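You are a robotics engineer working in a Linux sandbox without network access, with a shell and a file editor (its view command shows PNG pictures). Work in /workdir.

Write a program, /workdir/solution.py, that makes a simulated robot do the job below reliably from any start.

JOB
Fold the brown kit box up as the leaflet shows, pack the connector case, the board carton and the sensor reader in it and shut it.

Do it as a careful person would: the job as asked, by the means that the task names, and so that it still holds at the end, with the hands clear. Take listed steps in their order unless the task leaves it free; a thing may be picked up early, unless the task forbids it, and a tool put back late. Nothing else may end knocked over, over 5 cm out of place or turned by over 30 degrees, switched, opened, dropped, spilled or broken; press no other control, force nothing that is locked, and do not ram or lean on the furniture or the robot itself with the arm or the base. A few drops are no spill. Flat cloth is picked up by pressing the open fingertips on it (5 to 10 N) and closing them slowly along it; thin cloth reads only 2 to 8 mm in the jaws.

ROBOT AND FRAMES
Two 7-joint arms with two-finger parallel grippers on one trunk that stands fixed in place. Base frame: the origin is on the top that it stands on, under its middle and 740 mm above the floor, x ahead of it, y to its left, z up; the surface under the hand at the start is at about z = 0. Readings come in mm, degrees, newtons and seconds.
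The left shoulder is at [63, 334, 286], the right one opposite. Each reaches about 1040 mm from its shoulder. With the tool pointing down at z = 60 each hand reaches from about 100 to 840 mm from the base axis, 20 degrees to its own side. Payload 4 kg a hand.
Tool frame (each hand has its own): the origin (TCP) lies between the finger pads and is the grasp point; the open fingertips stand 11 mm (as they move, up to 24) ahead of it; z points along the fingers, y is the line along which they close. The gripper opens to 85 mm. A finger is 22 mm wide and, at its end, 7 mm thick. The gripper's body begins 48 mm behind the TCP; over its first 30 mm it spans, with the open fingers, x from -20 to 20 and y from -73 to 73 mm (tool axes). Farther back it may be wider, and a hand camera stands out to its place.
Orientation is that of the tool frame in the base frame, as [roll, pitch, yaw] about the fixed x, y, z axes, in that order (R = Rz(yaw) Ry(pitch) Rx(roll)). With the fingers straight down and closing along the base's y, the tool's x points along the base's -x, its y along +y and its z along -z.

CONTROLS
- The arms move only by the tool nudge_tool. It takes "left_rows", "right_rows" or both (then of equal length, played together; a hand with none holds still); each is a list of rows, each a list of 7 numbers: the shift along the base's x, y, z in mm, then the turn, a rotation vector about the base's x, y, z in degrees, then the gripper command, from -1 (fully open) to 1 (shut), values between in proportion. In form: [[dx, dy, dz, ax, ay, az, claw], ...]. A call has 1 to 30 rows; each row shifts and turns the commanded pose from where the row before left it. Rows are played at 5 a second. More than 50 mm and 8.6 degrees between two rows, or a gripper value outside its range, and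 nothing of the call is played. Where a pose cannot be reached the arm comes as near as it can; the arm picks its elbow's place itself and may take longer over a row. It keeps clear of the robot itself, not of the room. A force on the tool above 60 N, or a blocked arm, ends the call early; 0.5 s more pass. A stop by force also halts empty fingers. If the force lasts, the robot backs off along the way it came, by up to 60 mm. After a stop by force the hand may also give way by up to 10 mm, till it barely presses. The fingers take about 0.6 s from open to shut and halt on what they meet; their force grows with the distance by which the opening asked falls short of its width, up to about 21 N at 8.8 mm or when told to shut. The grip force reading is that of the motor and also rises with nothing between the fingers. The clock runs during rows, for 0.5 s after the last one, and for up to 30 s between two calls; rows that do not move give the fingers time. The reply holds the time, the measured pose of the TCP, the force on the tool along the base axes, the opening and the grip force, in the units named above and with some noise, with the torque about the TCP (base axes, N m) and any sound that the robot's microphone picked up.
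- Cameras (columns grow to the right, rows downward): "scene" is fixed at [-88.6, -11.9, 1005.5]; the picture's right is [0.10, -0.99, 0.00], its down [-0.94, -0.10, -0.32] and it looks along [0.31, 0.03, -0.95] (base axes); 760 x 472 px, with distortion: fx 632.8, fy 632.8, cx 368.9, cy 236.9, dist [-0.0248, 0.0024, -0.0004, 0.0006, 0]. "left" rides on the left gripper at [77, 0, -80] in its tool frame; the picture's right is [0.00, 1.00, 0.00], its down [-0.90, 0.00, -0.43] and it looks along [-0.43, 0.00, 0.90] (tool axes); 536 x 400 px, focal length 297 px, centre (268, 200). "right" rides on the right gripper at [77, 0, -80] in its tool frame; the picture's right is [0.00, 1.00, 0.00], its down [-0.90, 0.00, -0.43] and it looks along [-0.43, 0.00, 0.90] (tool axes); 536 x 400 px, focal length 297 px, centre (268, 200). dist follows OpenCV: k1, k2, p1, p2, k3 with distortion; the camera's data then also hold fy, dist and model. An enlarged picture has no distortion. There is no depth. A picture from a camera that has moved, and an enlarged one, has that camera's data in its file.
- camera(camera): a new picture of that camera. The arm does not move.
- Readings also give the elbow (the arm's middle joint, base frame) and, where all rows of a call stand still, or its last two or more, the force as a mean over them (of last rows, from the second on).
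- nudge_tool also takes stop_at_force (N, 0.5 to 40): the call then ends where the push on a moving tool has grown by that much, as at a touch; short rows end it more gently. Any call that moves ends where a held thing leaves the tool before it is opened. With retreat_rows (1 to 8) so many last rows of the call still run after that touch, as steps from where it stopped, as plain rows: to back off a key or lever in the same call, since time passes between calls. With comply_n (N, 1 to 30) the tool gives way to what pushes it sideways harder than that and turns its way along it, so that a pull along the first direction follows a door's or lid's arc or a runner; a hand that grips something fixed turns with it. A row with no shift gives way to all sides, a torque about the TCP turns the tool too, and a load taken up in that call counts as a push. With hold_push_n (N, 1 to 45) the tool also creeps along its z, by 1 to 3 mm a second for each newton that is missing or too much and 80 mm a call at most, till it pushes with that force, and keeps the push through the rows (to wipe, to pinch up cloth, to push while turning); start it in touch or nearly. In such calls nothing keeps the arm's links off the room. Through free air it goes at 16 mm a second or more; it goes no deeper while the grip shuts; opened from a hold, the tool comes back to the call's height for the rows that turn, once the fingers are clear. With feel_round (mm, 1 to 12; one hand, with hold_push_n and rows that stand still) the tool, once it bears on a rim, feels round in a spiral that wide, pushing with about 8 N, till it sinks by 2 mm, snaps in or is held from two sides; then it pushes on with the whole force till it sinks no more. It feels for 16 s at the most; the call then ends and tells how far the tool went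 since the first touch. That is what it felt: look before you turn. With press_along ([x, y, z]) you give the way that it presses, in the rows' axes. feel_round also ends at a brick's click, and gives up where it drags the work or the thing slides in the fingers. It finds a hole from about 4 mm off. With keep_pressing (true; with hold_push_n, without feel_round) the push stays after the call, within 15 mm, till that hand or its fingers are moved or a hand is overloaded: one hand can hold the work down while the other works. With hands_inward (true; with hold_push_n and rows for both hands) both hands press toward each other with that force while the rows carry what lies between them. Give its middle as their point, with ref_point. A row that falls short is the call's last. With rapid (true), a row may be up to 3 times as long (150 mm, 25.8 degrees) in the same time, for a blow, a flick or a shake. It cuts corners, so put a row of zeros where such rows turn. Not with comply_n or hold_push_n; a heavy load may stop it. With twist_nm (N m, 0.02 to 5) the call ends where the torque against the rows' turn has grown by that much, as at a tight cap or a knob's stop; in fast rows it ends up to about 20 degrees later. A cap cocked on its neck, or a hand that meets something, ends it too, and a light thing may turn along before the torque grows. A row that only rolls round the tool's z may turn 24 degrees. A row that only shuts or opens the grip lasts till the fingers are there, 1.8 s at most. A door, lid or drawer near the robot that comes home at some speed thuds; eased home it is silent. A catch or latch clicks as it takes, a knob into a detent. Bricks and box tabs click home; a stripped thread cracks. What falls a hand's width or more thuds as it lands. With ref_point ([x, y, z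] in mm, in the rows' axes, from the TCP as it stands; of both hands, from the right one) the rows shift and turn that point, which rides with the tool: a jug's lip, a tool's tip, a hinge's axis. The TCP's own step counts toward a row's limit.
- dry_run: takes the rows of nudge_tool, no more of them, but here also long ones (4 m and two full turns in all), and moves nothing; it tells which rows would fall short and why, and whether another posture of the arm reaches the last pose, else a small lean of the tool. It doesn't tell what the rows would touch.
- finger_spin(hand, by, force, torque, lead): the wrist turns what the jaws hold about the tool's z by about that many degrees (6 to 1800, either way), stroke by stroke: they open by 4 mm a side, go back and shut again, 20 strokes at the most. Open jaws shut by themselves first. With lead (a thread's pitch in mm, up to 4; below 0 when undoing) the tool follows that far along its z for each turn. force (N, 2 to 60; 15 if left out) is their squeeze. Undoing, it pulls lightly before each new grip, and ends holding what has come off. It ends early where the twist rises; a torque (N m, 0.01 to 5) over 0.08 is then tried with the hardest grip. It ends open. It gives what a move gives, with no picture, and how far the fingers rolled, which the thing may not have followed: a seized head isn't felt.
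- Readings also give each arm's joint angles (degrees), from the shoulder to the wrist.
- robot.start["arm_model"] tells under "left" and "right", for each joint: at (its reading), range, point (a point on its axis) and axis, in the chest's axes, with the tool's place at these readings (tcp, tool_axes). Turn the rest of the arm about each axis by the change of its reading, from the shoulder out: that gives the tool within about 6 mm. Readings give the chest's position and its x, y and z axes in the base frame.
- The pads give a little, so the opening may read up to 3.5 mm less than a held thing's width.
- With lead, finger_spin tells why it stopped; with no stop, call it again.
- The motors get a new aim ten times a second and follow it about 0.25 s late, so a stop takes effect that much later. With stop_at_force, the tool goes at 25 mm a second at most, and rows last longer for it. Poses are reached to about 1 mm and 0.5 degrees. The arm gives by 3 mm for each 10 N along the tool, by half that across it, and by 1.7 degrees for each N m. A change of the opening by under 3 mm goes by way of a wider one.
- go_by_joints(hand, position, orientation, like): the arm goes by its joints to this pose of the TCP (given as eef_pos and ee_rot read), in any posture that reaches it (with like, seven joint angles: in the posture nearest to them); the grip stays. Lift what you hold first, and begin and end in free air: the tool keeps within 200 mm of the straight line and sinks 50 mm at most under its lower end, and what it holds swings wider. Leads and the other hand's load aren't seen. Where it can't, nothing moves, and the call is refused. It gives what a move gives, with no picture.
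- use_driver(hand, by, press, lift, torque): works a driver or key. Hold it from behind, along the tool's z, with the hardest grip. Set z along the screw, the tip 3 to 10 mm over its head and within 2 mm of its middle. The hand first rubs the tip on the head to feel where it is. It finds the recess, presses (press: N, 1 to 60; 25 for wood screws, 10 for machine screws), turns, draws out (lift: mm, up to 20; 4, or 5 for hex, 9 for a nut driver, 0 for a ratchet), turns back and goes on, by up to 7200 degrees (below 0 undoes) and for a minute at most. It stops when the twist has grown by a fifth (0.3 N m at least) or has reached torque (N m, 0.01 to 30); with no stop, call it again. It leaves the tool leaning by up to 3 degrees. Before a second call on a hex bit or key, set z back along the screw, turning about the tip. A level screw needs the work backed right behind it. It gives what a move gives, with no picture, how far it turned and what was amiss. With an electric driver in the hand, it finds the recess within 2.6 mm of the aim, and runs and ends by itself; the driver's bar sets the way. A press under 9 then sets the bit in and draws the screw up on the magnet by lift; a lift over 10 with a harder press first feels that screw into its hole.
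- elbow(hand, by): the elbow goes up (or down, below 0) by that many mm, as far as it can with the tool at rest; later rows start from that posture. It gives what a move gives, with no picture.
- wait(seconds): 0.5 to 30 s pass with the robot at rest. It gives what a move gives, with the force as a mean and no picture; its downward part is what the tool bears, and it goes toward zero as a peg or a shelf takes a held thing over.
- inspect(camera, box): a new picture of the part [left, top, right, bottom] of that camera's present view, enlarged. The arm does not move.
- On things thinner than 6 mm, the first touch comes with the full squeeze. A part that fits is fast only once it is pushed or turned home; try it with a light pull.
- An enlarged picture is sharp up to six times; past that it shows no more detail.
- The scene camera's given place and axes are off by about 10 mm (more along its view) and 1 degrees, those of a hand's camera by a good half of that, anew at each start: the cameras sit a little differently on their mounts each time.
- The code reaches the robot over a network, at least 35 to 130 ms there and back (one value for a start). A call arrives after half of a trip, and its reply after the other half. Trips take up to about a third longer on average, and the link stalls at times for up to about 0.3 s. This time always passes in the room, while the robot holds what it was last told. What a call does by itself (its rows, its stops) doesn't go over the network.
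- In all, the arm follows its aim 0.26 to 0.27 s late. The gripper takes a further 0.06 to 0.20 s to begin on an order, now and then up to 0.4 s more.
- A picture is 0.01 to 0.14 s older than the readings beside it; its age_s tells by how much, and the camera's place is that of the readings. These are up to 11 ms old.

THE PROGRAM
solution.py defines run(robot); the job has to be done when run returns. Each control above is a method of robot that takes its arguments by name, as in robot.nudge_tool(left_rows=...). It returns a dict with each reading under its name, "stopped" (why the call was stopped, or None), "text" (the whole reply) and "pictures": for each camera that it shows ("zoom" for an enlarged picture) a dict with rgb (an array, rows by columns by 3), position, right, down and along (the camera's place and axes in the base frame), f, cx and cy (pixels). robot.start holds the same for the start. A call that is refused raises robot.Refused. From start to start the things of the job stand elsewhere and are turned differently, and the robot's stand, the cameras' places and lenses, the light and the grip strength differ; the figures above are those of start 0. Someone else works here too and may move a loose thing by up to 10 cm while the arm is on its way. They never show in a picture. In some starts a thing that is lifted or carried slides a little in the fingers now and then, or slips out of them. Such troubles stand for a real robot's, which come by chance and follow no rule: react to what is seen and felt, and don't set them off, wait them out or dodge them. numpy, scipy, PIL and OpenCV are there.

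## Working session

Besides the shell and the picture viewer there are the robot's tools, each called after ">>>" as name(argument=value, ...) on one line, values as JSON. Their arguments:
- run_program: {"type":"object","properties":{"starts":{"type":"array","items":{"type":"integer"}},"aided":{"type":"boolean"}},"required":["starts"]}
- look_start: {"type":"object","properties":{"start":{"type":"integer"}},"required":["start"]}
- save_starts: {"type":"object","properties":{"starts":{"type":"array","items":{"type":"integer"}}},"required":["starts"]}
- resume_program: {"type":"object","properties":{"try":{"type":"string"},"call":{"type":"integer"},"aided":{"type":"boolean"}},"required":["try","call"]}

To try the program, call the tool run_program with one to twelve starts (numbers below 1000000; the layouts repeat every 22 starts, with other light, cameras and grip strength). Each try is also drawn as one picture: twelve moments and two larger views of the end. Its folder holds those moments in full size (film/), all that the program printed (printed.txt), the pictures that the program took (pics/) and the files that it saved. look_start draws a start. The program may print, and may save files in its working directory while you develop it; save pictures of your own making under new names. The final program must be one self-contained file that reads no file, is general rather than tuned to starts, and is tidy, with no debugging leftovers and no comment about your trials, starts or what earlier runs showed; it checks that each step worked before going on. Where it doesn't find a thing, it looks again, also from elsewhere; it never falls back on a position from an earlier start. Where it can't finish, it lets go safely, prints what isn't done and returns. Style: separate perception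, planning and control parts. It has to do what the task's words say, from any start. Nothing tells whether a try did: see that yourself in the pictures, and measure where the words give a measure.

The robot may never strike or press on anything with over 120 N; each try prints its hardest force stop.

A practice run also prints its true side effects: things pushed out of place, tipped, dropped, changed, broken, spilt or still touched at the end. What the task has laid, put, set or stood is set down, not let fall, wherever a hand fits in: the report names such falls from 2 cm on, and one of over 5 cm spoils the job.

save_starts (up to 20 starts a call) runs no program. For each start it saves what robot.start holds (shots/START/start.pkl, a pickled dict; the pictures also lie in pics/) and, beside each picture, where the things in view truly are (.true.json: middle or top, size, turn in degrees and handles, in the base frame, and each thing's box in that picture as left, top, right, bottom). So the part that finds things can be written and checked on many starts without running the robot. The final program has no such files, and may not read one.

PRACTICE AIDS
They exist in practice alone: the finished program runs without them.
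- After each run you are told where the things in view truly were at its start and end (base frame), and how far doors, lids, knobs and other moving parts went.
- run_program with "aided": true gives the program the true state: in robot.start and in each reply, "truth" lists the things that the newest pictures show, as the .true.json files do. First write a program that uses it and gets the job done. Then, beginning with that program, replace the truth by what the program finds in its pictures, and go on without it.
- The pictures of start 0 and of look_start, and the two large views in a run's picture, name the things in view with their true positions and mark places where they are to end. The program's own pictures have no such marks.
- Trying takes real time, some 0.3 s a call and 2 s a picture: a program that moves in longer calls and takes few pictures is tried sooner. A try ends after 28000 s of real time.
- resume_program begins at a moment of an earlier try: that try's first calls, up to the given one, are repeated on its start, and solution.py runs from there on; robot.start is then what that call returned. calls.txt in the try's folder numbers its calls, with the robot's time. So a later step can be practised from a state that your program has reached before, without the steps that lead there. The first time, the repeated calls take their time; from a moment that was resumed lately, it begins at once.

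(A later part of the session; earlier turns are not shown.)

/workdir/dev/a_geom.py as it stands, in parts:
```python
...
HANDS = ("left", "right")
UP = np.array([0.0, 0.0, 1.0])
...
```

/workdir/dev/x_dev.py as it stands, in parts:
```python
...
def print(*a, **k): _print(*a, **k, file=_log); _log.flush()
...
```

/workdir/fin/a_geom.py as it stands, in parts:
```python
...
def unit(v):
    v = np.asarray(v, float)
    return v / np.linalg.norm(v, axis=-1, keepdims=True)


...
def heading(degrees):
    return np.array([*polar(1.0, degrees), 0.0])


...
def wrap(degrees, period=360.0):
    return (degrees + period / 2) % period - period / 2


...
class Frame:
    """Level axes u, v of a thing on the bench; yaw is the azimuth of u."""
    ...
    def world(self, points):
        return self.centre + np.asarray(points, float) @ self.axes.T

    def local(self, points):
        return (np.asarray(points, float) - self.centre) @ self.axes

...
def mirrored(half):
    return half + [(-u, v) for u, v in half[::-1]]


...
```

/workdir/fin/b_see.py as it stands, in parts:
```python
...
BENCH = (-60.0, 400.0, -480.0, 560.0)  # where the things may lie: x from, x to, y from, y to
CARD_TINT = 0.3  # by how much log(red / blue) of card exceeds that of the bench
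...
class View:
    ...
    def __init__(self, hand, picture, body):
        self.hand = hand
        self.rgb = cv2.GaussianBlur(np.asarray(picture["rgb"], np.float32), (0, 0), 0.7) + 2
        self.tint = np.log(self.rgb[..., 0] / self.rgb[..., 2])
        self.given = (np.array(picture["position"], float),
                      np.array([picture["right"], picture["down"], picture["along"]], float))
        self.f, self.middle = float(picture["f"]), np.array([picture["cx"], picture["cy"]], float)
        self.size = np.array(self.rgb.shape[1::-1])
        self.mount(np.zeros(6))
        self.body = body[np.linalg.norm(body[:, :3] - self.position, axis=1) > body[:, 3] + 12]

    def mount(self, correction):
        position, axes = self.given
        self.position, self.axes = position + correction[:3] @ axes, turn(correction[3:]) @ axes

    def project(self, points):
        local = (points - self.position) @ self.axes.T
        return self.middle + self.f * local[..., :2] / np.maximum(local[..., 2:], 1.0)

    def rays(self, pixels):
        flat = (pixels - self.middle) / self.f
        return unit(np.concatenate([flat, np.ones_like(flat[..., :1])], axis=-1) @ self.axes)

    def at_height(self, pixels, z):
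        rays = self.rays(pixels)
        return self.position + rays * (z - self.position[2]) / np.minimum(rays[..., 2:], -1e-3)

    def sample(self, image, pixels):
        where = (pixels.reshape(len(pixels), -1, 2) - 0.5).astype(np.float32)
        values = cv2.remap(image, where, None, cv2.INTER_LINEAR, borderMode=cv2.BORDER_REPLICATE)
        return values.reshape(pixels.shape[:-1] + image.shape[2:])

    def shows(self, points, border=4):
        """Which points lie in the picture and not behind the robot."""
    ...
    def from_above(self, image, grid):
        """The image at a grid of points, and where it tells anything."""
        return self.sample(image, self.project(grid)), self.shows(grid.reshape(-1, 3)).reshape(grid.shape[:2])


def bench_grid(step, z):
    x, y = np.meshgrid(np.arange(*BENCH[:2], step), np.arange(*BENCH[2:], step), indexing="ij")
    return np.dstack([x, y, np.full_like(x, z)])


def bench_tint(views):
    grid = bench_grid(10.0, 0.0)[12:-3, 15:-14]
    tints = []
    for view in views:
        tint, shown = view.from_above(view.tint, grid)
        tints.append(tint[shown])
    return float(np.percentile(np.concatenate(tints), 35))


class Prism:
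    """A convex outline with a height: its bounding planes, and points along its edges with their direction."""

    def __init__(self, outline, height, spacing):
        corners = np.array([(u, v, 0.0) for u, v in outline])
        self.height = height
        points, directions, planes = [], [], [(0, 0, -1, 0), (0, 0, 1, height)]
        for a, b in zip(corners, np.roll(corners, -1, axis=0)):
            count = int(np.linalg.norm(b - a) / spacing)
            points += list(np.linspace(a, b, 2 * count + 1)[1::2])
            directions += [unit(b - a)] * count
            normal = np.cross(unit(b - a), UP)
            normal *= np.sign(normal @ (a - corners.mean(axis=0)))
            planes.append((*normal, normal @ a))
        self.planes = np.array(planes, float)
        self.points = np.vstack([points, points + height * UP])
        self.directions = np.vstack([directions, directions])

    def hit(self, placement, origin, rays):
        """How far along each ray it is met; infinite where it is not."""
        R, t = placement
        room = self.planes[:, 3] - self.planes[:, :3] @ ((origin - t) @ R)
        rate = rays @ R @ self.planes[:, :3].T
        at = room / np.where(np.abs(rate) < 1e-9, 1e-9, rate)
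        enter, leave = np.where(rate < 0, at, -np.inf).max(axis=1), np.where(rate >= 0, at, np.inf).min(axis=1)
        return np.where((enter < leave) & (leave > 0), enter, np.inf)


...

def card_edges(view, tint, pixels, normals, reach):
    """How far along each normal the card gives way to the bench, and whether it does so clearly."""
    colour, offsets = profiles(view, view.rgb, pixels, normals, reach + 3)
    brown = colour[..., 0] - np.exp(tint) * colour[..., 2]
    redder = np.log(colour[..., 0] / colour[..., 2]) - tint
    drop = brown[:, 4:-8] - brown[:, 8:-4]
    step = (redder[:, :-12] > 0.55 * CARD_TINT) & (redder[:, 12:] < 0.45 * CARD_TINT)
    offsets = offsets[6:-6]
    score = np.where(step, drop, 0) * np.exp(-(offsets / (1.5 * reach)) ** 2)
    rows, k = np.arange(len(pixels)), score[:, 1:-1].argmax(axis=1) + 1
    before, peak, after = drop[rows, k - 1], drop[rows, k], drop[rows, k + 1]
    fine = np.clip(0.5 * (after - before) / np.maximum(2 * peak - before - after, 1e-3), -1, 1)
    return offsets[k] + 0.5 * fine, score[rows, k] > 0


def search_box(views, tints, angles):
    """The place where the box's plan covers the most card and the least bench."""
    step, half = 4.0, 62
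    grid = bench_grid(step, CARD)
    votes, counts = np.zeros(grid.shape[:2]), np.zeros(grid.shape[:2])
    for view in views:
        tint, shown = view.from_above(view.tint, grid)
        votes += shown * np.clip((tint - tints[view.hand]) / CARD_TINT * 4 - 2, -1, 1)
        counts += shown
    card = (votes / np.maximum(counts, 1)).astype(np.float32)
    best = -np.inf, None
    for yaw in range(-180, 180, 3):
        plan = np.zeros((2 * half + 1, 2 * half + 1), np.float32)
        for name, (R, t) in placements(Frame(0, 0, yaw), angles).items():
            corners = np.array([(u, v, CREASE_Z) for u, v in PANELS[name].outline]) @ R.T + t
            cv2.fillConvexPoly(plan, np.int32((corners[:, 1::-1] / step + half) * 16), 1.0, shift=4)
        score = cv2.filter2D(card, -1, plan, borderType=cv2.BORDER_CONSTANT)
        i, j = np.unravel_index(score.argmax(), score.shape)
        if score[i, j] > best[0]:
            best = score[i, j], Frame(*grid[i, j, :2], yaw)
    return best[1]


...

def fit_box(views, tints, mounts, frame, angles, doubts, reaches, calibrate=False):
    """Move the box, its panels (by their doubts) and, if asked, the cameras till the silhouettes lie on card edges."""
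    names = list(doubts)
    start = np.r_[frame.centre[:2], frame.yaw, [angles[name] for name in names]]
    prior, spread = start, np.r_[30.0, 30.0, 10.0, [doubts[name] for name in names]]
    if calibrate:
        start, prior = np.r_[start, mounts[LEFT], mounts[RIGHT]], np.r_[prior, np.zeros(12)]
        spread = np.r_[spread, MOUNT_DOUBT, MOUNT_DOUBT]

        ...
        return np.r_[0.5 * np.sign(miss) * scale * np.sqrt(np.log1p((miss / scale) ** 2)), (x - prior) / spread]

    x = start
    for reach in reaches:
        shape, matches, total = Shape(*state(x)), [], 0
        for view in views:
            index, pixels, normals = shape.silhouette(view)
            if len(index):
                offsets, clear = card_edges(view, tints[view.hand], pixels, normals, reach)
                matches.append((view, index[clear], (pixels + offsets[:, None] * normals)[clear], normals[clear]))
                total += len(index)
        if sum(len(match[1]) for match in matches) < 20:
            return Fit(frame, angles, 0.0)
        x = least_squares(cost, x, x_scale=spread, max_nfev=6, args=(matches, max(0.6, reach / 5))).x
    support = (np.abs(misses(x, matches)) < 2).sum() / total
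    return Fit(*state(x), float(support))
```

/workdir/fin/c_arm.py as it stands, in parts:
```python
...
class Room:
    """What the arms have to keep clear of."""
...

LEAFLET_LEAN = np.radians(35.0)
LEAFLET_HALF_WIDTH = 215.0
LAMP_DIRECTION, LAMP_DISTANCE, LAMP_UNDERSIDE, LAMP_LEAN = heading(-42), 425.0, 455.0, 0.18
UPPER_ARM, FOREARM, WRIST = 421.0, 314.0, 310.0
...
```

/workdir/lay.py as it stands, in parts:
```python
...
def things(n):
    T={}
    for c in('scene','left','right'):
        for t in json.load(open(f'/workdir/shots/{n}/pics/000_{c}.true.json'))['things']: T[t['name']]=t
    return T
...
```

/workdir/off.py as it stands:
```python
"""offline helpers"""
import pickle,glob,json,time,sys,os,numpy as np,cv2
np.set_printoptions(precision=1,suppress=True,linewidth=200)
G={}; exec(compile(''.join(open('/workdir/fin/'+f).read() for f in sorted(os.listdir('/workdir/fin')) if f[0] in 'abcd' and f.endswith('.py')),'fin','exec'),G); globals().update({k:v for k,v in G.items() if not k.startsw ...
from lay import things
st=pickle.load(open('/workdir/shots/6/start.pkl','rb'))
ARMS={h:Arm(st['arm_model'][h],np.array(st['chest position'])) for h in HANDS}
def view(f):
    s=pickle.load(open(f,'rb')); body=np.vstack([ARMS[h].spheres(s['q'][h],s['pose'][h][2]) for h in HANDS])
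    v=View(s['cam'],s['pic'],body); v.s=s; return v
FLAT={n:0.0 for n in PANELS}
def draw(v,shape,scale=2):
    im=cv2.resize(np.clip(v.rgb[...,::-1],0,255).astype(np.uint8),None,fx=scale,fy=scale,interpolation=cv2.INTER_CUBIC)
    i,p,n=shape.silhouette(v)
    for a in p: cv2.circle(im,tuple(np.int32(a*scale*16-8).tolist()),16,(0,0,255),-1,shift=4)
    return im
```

```bash
cd /workdir && python3 - <<'E'
s=open('fin/b_see.py').read()
s=s.replace("""        self.tint = np.log(self.rgb[..., 0] / self.rgb[..., 2])
""","")
s=s.replace("""    def mount(self, correction):""","""    def balance(self, bench_colour):
        \"\"\"Scale the colours so that the bench is grey.\"\"\"
        self.rgb = self.rgb / np.float32(bench_colour)
        self.logs = np.log(self.rgb + 6)

    def mount(self, correction):""")
a=s.index('def bench_tint'); b=s.index('class Prism')
s=s[:a]+'''def bench_colour(views):
    """The colour, with blue at 1, of what covers most of the bench's middle and is less red than card."""
    grid = bench_grid(10.0, 0.0)[12:-3, 15:-14]
    colours = np.vstack([colour[shown] for colour, shown in (view.from_above(view.rgb, grid) for view in views)])
    colours = colours / colours[:, 2:]
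    low, high = np.percentile(colours[:, 0], [25, 45])
    return np.median(colours[(colours[:, 0] >= low) & (colours[:, 0] <= high)], axis=0)


def redness(rgb):
    """0 for the bench, 1 for card."""
    return np.log(rgb[..., 0] / rgb[..., 2]) / CARD_TINT


'''+s[b:]
s=s.replace("def card_edges(view, tint, pixels","def card_edges(view, pixels").replace("""    brown = colour[..., 0] - np.exp(tint) * colour[..., 2]
    redder = np.log(colour[..., 0] / colour[..., 2]) - tint
""","""    brown, red = colour[..., 0] - colour[..., 2], redness(colour)
""").replace("(redder[:, :-12] > 0.55 * CARD_TINT) & (redder[:, 12:] < 0.45 * CARD_TINT)","(red[:, :-12] > 0.55) & (red[:, 12:] < 0.45)")
s=s.replace("def search_box(views, tints, angles)","def search_box(views, angles)").replace("""        tint, shown = view.from_above(view.tint, grid)
        votes += shown * np.clip((tint - tints[view.hand]) / CARD_TINT * 4 - 2, -1, 1)""","""        colour, shown = view.from_above(view.rgb, grid)
        votes += shown * np.clip(4 * redness(colour) - 2, -1, 1)""")
s=s.replace("def fit_box(views, tints, mounts","def fit_box(views, mounts").replace("card_edges(view, tints[view.hand], pixels","card_edges(view, pixels")
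s+='''

def rectangle(width, length):
    return mirrored([(width / 2, -length / 2), (width / 2, length / 2)])


ITEM_PRISMS = {name: Prism(rectangle(*size), ITEM_HEIGHT, 4.0) for name, size in ITEMS.items()}
ITEM_HUES = {"connector case": (2, 0, 0.4), "board carton": (1, 0, 0.3), "sensor reader": (0, 1, 0.55)}  # channel, over, by


def item_marks(views, name, floor):
    """Places on the bench that show the item's own colour, those that show most of it first."""
    channel, over, by = ITEM_HUES[name]
    marks = []
    for view in views:
        excess = view.logs[..., channel] - view.logs[..., over]
        mask = (excess > by) & (view.logs[..., channel] > view.logs[..., 3 - channel - over] + 0.05)
        _, _, stats, centres = cv2.connectedComponentsWithStats(mask.astype(np.uint8))
        places = view.at_height(centres[1:] + 0.5, floor + ITEM_HEIGHT)
        areas = stats[1:, 4] * (np.linalg.norm(places - view.position, axis=1) / view.f) ** 2
        for place, area, shown in zip(places, areas, view.shows(places, 0)):
            if shown and 8 < area < 4000 and BENCH[0] < place[0] < BENCH[1] and BENCH[2] < place[1] < BENCH[3]:
                marks.append((place, area))
    groups = []
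    while marks:
        first = max(marks, key=lambda mark: mark[1])[0]
        near = [mark for mark in marks if np.linalg.norm(mark[0] - first) < 50]
        marks = [mark for mark in marks if np.linalg.norm(mark[0] - first) >= 50]
        groups.append((np.average([place for place, _ in near], 0, [area for _, area in near]), sum(a for _, a in near)))
    return [place for place, _ in sorted(groups, key=lambda group: -group[1])]


def item_contrast(views, name, placement, shifts):
    """For each shift of the item, the mean contrast along those of its edges that would be seen."""
    prism, (R, t) = ITEM_PRISMS[name], placement
    points, directions = prism.points @ R.T + t, prism.directions @ R.T
    total, weight = np.zeros(len(shifts)), 0.3 * len(points)
    for view in views:
        pixels = view.project(points)
        normals = unit((view.project(points + directions) - pixels)[:, ::-1] * [1, -1] + 1e-9)
        free = [np.isinf(prism.hit(placement, view.position, view.rays(pixels + k * normals))) for k in (0.05, -0.05)]
        weights = np.where(free[0] != free[1], 1.0, 0.5 * (prism.points[:, 2] > 0)) * view.shows(points)
        used = weights > 0
        if used.any():
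            pixels = view.project(points[used] + shifts[:, None])
            across = view.sample(view.logs, pixels + 1.2 * normals[used]) - view.sample(view.logs, pixels - 1.2 * normals[used])
            total += np.tanh(np.abs(across).sum(axis=2) / 0.6) @ weights[used]
            weight += weights.sum()
    return total / weight


def fit_item(views, name, near, floor, reach=27.0):
    """The item's frame, with v along its length, and how clear its edges are."""
    best = -np.inf, Frame(near[0], near[1], 0.0)
    for reach, step, yaws in ((reach, 1.5, np.arange(-90, 90, 4.0)), (2.0, 0.5, np.arange(-3, 3.5, 1.0))):
        steps = np.arange(-reach, reach + 0.1, step)
        shifts, around = np.array([(x, y, 0.0) for x in steps for y in steps]), best[1]
        for yaw in around.yaw + yaws:
            score = item_contrast(views, name, (Frame(0, 0, yaw).axes, around.centre + floor * UP), shifts)
            if score.max() > best[0]:
                best = score.max(), Frame(*(around.centre + shifts[score.argmax()])[:2], yaw)
    return best[::-1]


def find_item(views, name, floor=0.0):
    """The item's frame, or None."""
    for mark in item_marks(views, name, floor)[:3]:
        frame, contrast = fit_item([view for view in views if view.shows(mark[None], 12)[0]], name, mark, floor)
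        if contrast > 0.3:
            return frame
    return None


LEAFLET_LEAN, LEAFLET_HALF_WIDTH = 35.0, 210.0


def find_leaflet(views):
    """The frame of the leaflet's foot: the nearest long straight edge beyond the things; u points away from the robot."""
    depth, along = np.meshgrid(np.arange(355.0, 450.0), np.arange(-420.0, 480.0, 6.0), indexing="ij")
    found = []
    for yaw in np.arange(-16, 16.5, 1.0):
        grid = Frame(0, 0, yaw).world(np.dstack([depth, along, np.ones_like(depth)]))
        edges, counts = np.zeros(depth.shape), np.zeros(depth.shape)
        for view in views:
            logs, shown = view.sample(view.logs, view.project(grid)), view.shows(grid[30])
            step = np.abs(cv2.blur(logs[4:] - logs[:-4], (3, 1))).sum(axis=2)
            edges[2:-2] += np.tanh(step / 0.25) * shown
            counts += shown
        edges = np.where(counts > 0, edges / np.maximum(counts, 1), 0.35)
        score = cv2.blur(edges, (int(LEAFLET_HALF_WIDTH / 3), 1), borderType=cv2.BORDER_CONSTANT)
        i, j = np.unravel_index(score.argmax(), score.shape)
        found.append((score[i, j], Frame(*grid[i, j, :2], yaw)))
    return max(found, key=lambda entry: entry[0])[::-1]
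'''
open('fin/b_see.py','w').write(s)
s=open('fin/c_arm.py').read()
s=s.replace("""LEAFLET_LEAN = np.radians(35.0)
LEAFLET_HALF_WIDTH = 215.0
""","")
open('fin/c_arm.py','w').write(s)
s=open('off.py').read()
s=s.replace("for h in HANDS])\n    v=","for h in HANDS]+[ARMS[h].column for h in HANDS]+[Room().post])\n    v=")
open('off.py','w').write(s)
E
cat > t1.py <<'E'
from off import *
out={}
for d in sorted(glob.glob('runs/052_*')):
    n=int(d.split('start')[1]); T=things(n); b=T['brown kit box']; V=[view(f) for f in sorted(glob.glob(d+'/shot*.pkl'))]
    col={h:bench_colour([v for v in V if v.hand==h]) for h in HANDS}
    for v in V: v.balance(col[v.hand])
    f=search_box(V,FLAT); M={h:np.zeros(6) for h in HANDS}; r=fit_box(V,M,f,FLAT,{},(16,10,5,3,3),True)
    s='%d %s s%.2f'%(n,r.frame.centre[:2]-b['centre'][:2],r.support); t0=time.time()
    for name in ITEMS:
        ms=item_marks(V,name,0); s+=' | %d'%len(ms)
        for m in ms[:1]:
            f,c=fit_item([v for v in V if v.shows(m[None],12)[0]],name,m,0); s+=' %s %.0f c%.2f'%(f.centre[:2]-T[name]['centre'][:2],wrap(f.yaw-T[name]['yaw'],180),c)
    t1=time.time(); f,c=find_leaflet(V); t=T['box leaflet']; tf=Frame(*(np.array(t['centre'])-96.5*heading(t['yaw']+90))[:2],t['yaw']+90)
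    print(s,'| leaf',tf.local(f.centre)[:2],f.yaw-tf.yaw,'%.2f'%c,'%.1f %.1f'%(t1-t0,time.time()-t1))
    out[n]=(col,M,(*r.frame.centre[:2],r.frame.yaw))
pickle.dump(out,open('cal052.pkl','wb'))
E
python3 t1.py
```

```text
0 [ 0.7 -0.2] s0.95 | 1 [0.3 0.6] -1 c0.69 | 1 [0.9 1.1] 0 c0.72 | 1 [-0.2  0.4] -2 c0.78 | leaf [ 3.2 -1. ] 0.0 0.95 11.9 0.8
1 [ 0.5 -0. ] s0.98 | 1 [0.5 0.6] -1 c0.74 | 1 [1.  0.3] 0 c0.73 | 1 [1.3 0.5] 0 c0.79 | leaf [ 3.5 11.1] 0.0 0.98 12.2 0.7
11 [0.5 0.5] s0.98 | 1 [ 0.1 -0.3] 1 c0.79 | 1 [0.1 0. ] 0 c0.77 | 1 [0.7 0.2] -1 c0.80 | leaf [3.4 2.2] 0.0 0.80 11.3 0.7
16 [-0.8  0.2] s0.98 | 1 [-0.6 -0.8] -1 c0.75 | 1 [ 0.2 -1.1] 0 c0.64 | 1 [-0.1  0.5] -1 c0.77 | leaf [ 2.4 -2. ] 1.0 0.89 10.8 0.6
17 [-0.2 -0.4] s0.96 | 2 [ 0.3 -0.1] -1 c0.66 | 1 [-1.2  0. ] 0 c0.75 | 1 [ 0.8 -0.2] 0 c0.74 | leaf [ 1.4 -4.3] -1.0 0.81 12.9 0.6
2 [0.3 0.4] s0.96 | 1 [1.5 0.8] 0 c0.81 | 1 [0.7 0.8] 1 c0.80 | 1 [0.6 1.3] 0 c0.74 | leaf [ 4.  10.6] -1.0 0.97 14.8 0.6
5 [ 0.8 -0.5] s0.95 | 1 [1.4 0.9] 0 c0.73 | 1 [0.5 0.1] 0 c0.78 | 1 [0.1 0.9] -1 c0.69 | leaf [ 3.8 -1.3] 0.0 0.80 12.5 0.7
9 [0.9 0.6] s0.97 | 1 [1.  0.5] 0 c0.80 | 1 [0.7 0.5] 0 c0.77 | 1 [1.  0.4] 0 c0.71 | leaf [4.6 7.4] 0.0 0.85 12.0 0.7
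```

```bash
cd /workdir && for r in 031 033 034 042; do echo == $r; sed -n '/^def run/,$p' runs/${r}_start6/solution.py | grep -v "traceback\|print\|except" | cut -c1-170; done; diff <(sed -n '/def fold/,/def ear(/p' runs/031_start6/solution.py) <(sed -n '/def fold/,/def ear(/p' dev/d_steps.py) | cut -c1-190; cut -c1-170 runs/031_start6/log.txt | head -30; cut -c1-170 runs/034_start6/log.txt | head -8; grep -n "rest\|up " runs/048_start6/log.txt | cut -c1-150
```

```text
== 031
def run(robot):
    g = DevRig(robot); g.leaf(); w = Work(g, 1)
    goal = Frame((232, -30 if REAL else float(os.environ.get("Y", -30))), 90, 1)
    if REAL: g.room.lamp = 490
    if not REAL:
        g.tag = 'carry'; w.clamp_carry(goal); g.show('moved'); robot.put(goal)
    g.pic('scene')
    try:
        w.side(1); w.side(-1); w.ears(-1); w.ears(1); HIDE.update(['lbe','rbe']); w.front_wall()
        w.roll(); g.pic('left'); g.pic('right')
== 033
def run(robot):
    g = DevRig(robot); g.leaf(); w = Work(g, 1)
    goal = Frame((232, -30 if REAL else float(os.environ.get("Y", -30))), 90, 1)
    if REAL: g.room.lamp = 490
    if not REAL:
        g.tag = 'carry'; w.clamp_carry(goal); g.show('moved'); robot.put(goal)
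    g.pic('scene')
    try:
        if not REAL: w.side(1); w.side(-1)
        w.ears(); HIDE.update(['lbe','rbe']); w.front_wall()
        w.roll(); g.pic('left'); g.pic('right')
== 034
def run(robot):
    g = DevRig(robot); g.leaf(); w = Work(g, 1)
    goal = Frame((232, -30 if REAL else float(os.environ.get("Y", -30))), 90, 1)
    if REAL: g.room.lamp = 490
    if not REAL:
        g.tag = 'carry'; w.clamp_carry(goal); g.show('moved'); robot.put(goal)
    g.pic('scene')
    try:
        if not REAL: w.side(1); w.side(-1); w.ears()
        w.locate(); w.stand('left', 1, 45); w.stand('left', -1, -45); w.lift_off('right'); HIDE.update(['lbe','rbe']); w.front_wall()
        w.roll(); g.pic('left'); g.pic('right')
== 042
def run(robot):
    g = DevRig(robot); g.leaf(); w = Work(g, 1)
    goal = Frame((232, -30 if REAL else float(os.environ.get("Y", -30))), 90, 1)
    if REAL: g.room.lamp = 490
    if not REAL:
        g.tag = 'carry'; w.clamp_carry(goal); g.show('moved'); robot.put(goal)
    g.pic('scene')
    try:
        if not REAL: w.side(1); w.side(-1); w.ears(); w.locate(); w.stand('left', 1, 45); w.stand('left', -1, -45); w.lift_off('right')
        HIDE.update(['lbe','rbe']); w.front_wall()
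        w.roll(); g.pic("left")
45c45
<     def ear(self, hand, s, t, cam, lean0, lean1, angle=155):
---
>     def ear(self, hand, s, t, cam, bias, hold, angle=155):
----
down #7 t=47 l e[ 0.6  0.4 10.8] F[ 1.4  6.1 29.8] w0 r e[-0.  -0.8  1.9] F[-2.2 -0.5  5.2] w0  | 233 -31 2 y0 t0
edge #8 t=49 l e[ 0.5  0.4 10.8] F[ 2.   5.8 29.7] w0 r e[ 8.7 -0.7  2.7] F[ 9.2 -1.9  4.1] w0  | 233 -31 2 y0 t0
first #9 t=53 r e[0.2 0.3 0.7] F[1.1 0.7 1.9] w0 rs=5 | 233 -31 1 y0 t0
lifted #10 t=55 r e[ 2.  -0.5  0. ] F[4.1 0.  1.6] w0 rs=62 | 232 -31 1 y0 t0
over #11 t=59 r e[4.4 0.  7.7] F[ 5.7 -3.9 17.4] w0 rbe=-16 rfe=-16 rs=143 | 232 -31 1 y0 t0
over #12 t=60 r e[ 3.2  0.4 11.8] F[ 3.7 -4.5 25.6] w0 rbe=-36 rfe=-36 rs=150 | 232 -31 1 y0 t0
over #13 t=61 r e[ 0.5  0.7 13. ] F[-0.3 -3.9 31. ] w0 rbe=-78 rfe=-73 rs=160 | 232 -31 1 y0 t0
rest #15 t=66 rbe=-39 rfe=-38 rs=88 | 232 -31 2 y0 t0
down #22 t=94 l e[ 0.3 -0.5 11.2] F[-2.   4.8 24.7] w0 r e[ 0.  -0.4  1.1] F[ 0.  -0.8  1.2] w0 rbe=-39 rfe=-38 rs=88 | 232 -31 2 y0 t0
edge #23 t=96 l e[ 0.8 -0.6 10.9] F[-1.6  4.7 24.6] w0 r e[-4.9 -1.1  0.8] F[-13.2  -0.3   1.5] w0 rbe=-39 rfe=-38 rs=88 | 233 -32 2 y0 t0
first #24 t=99 r e[-0.1 -0.   0.5] F[ 0.1 -1.3  0. ] w0 ls=4 rbe=-39 rfe=-38 rs=88 | 234 -33 1 y1 t0
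lifted #25 t=101 r e[-6.3 -1.4  2.6] F[-12.3  -0.1   6.6] w0 ls=47 rbe=-39 rfe=-38 rs=88 | 235 -34 1 y1 t0
over #26 t=105 r e[-3.   0.7  7.7] F[-4.1 -0.8 18. ] w0 lbe=-15 lfe=-15 ls=143 rbe=-39 rfe=-37 rs=88 | 235 -34 1 y1 t0
over #27 t=106 r e[-1.1  0.7 11.7] F[-3.2 -3.3 27.7] w0 lbe=-37 lfe=-37 ls=150 rbe=-39 rfe=-37 rs=88 | 235 -34 1 y1 t0
over #28 t=107 r e[ 0.6  1.3 12.9] F[ 0.2 -4.7 31.9] w0 lbe=-78 lfe=-75 ls=161 rbe=-39 rfe=-37 rs=88 | 235 -34 1 y1 t0
rest #30 t=111 lbe=-40 lfe=-38 ls=88 rbe=-39 rfe=-37 rs=88 | 235 -34 2 y1 t0
  !ear-1-1 #36 clear 22 slack 3 | r 92 31 14 142 24 16 -102 right-post row0 23 13
ear #36 t=120 r e[ 0.2  0.5 -1.1] F[-0.5 -1.2 -0.6] w0 lbe=-40 lfe=34 ls=88 rbe=-39 | 235 -34 2 y1 t0
  !ear-1-1 #37 clear 42 slack 4 | r 46 34 -18 129 13 25 -72 l-r row11 15 9
  #37 ['stopped in row 12 (left hand): the force on the tool passed its limit at 60 N (the readings are from after the stop)']
FAULT stopped in row 12 (left hand): the force on the tool passed its limit at 60 N (the readings are from after the stop); the commanded pose is now the measured one [('
real 171.010324716568
----
stand #4 t=193 l e[-0.6 -0.6  0.8] F[-0.3  0.6  1.4] w0 lbe=82 lfe=84 rbe=82 rfe=83 rs=92 | 235 -34 2 y1 t0
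rest #5 t=194 lbe=82 lfe=84 rbe=82 rfe=83 rs=88 | 235 -34 2 y1 t0
stand #9 t=202 l e[0.9 0.7 1.3] F[-1.3 -0.7 -0.7] w0 lbe=82 lfe=84 ls=92 rbe=82 rfe=83 rs=88 | 235 -33 2 y1 t0
rest #10 t=203 lbe=82 lfe=84 ls=88 rbe=82 rfe=83 rs=88 | 235 -33 2 y1 t0
  swing front l 235 -1 94 | 2 39 -49 135 -28 3 -104 | dq 7 dt 6.1
down #18 t=222 l e[ 0.4  0.1 11.3] F[-1.1 -2.  27.2] w0 r e[0.5 0.5 0.6] F[-0.2  1.9  1.7] w55 lfe=84 ls=88 rfe=83 rs=88 | 235 -33 1 y1 t0
edge #19 t=224 r e[ 1.3 -3.4 -0.1] F[  1.4 -10.2   1.4] w56 lfe=84 ls=88 rfe=83 rs=88 | 235 -33 1 y1 t0
8:rest #16 t=385 llw=87 lf=48 rlw=86 | 237 -72 2 y-2 t0
12:up #28 t=421 r e[0.7 0.5 6.9] F[ 0.2 -2.8 20.5] w0 l e[0.9 1.2 0.7] F[-0.   1.   0.6] w0 bw=91 llw=87 l=10 lf=48 rlw=86 | 237 -71 1 y-2 t0
13:rest #29 t=424 l e[ 1.3  2.9 -0.7] F[-0.1 -1.   0.4] w0 bw=41 lf=48 rlw=86 | 237 -71 1 y-2 t0
14:rest #30 t=426 bw=41 lf=48 rlw=86 | 237 -71 2 y-2 t0
```

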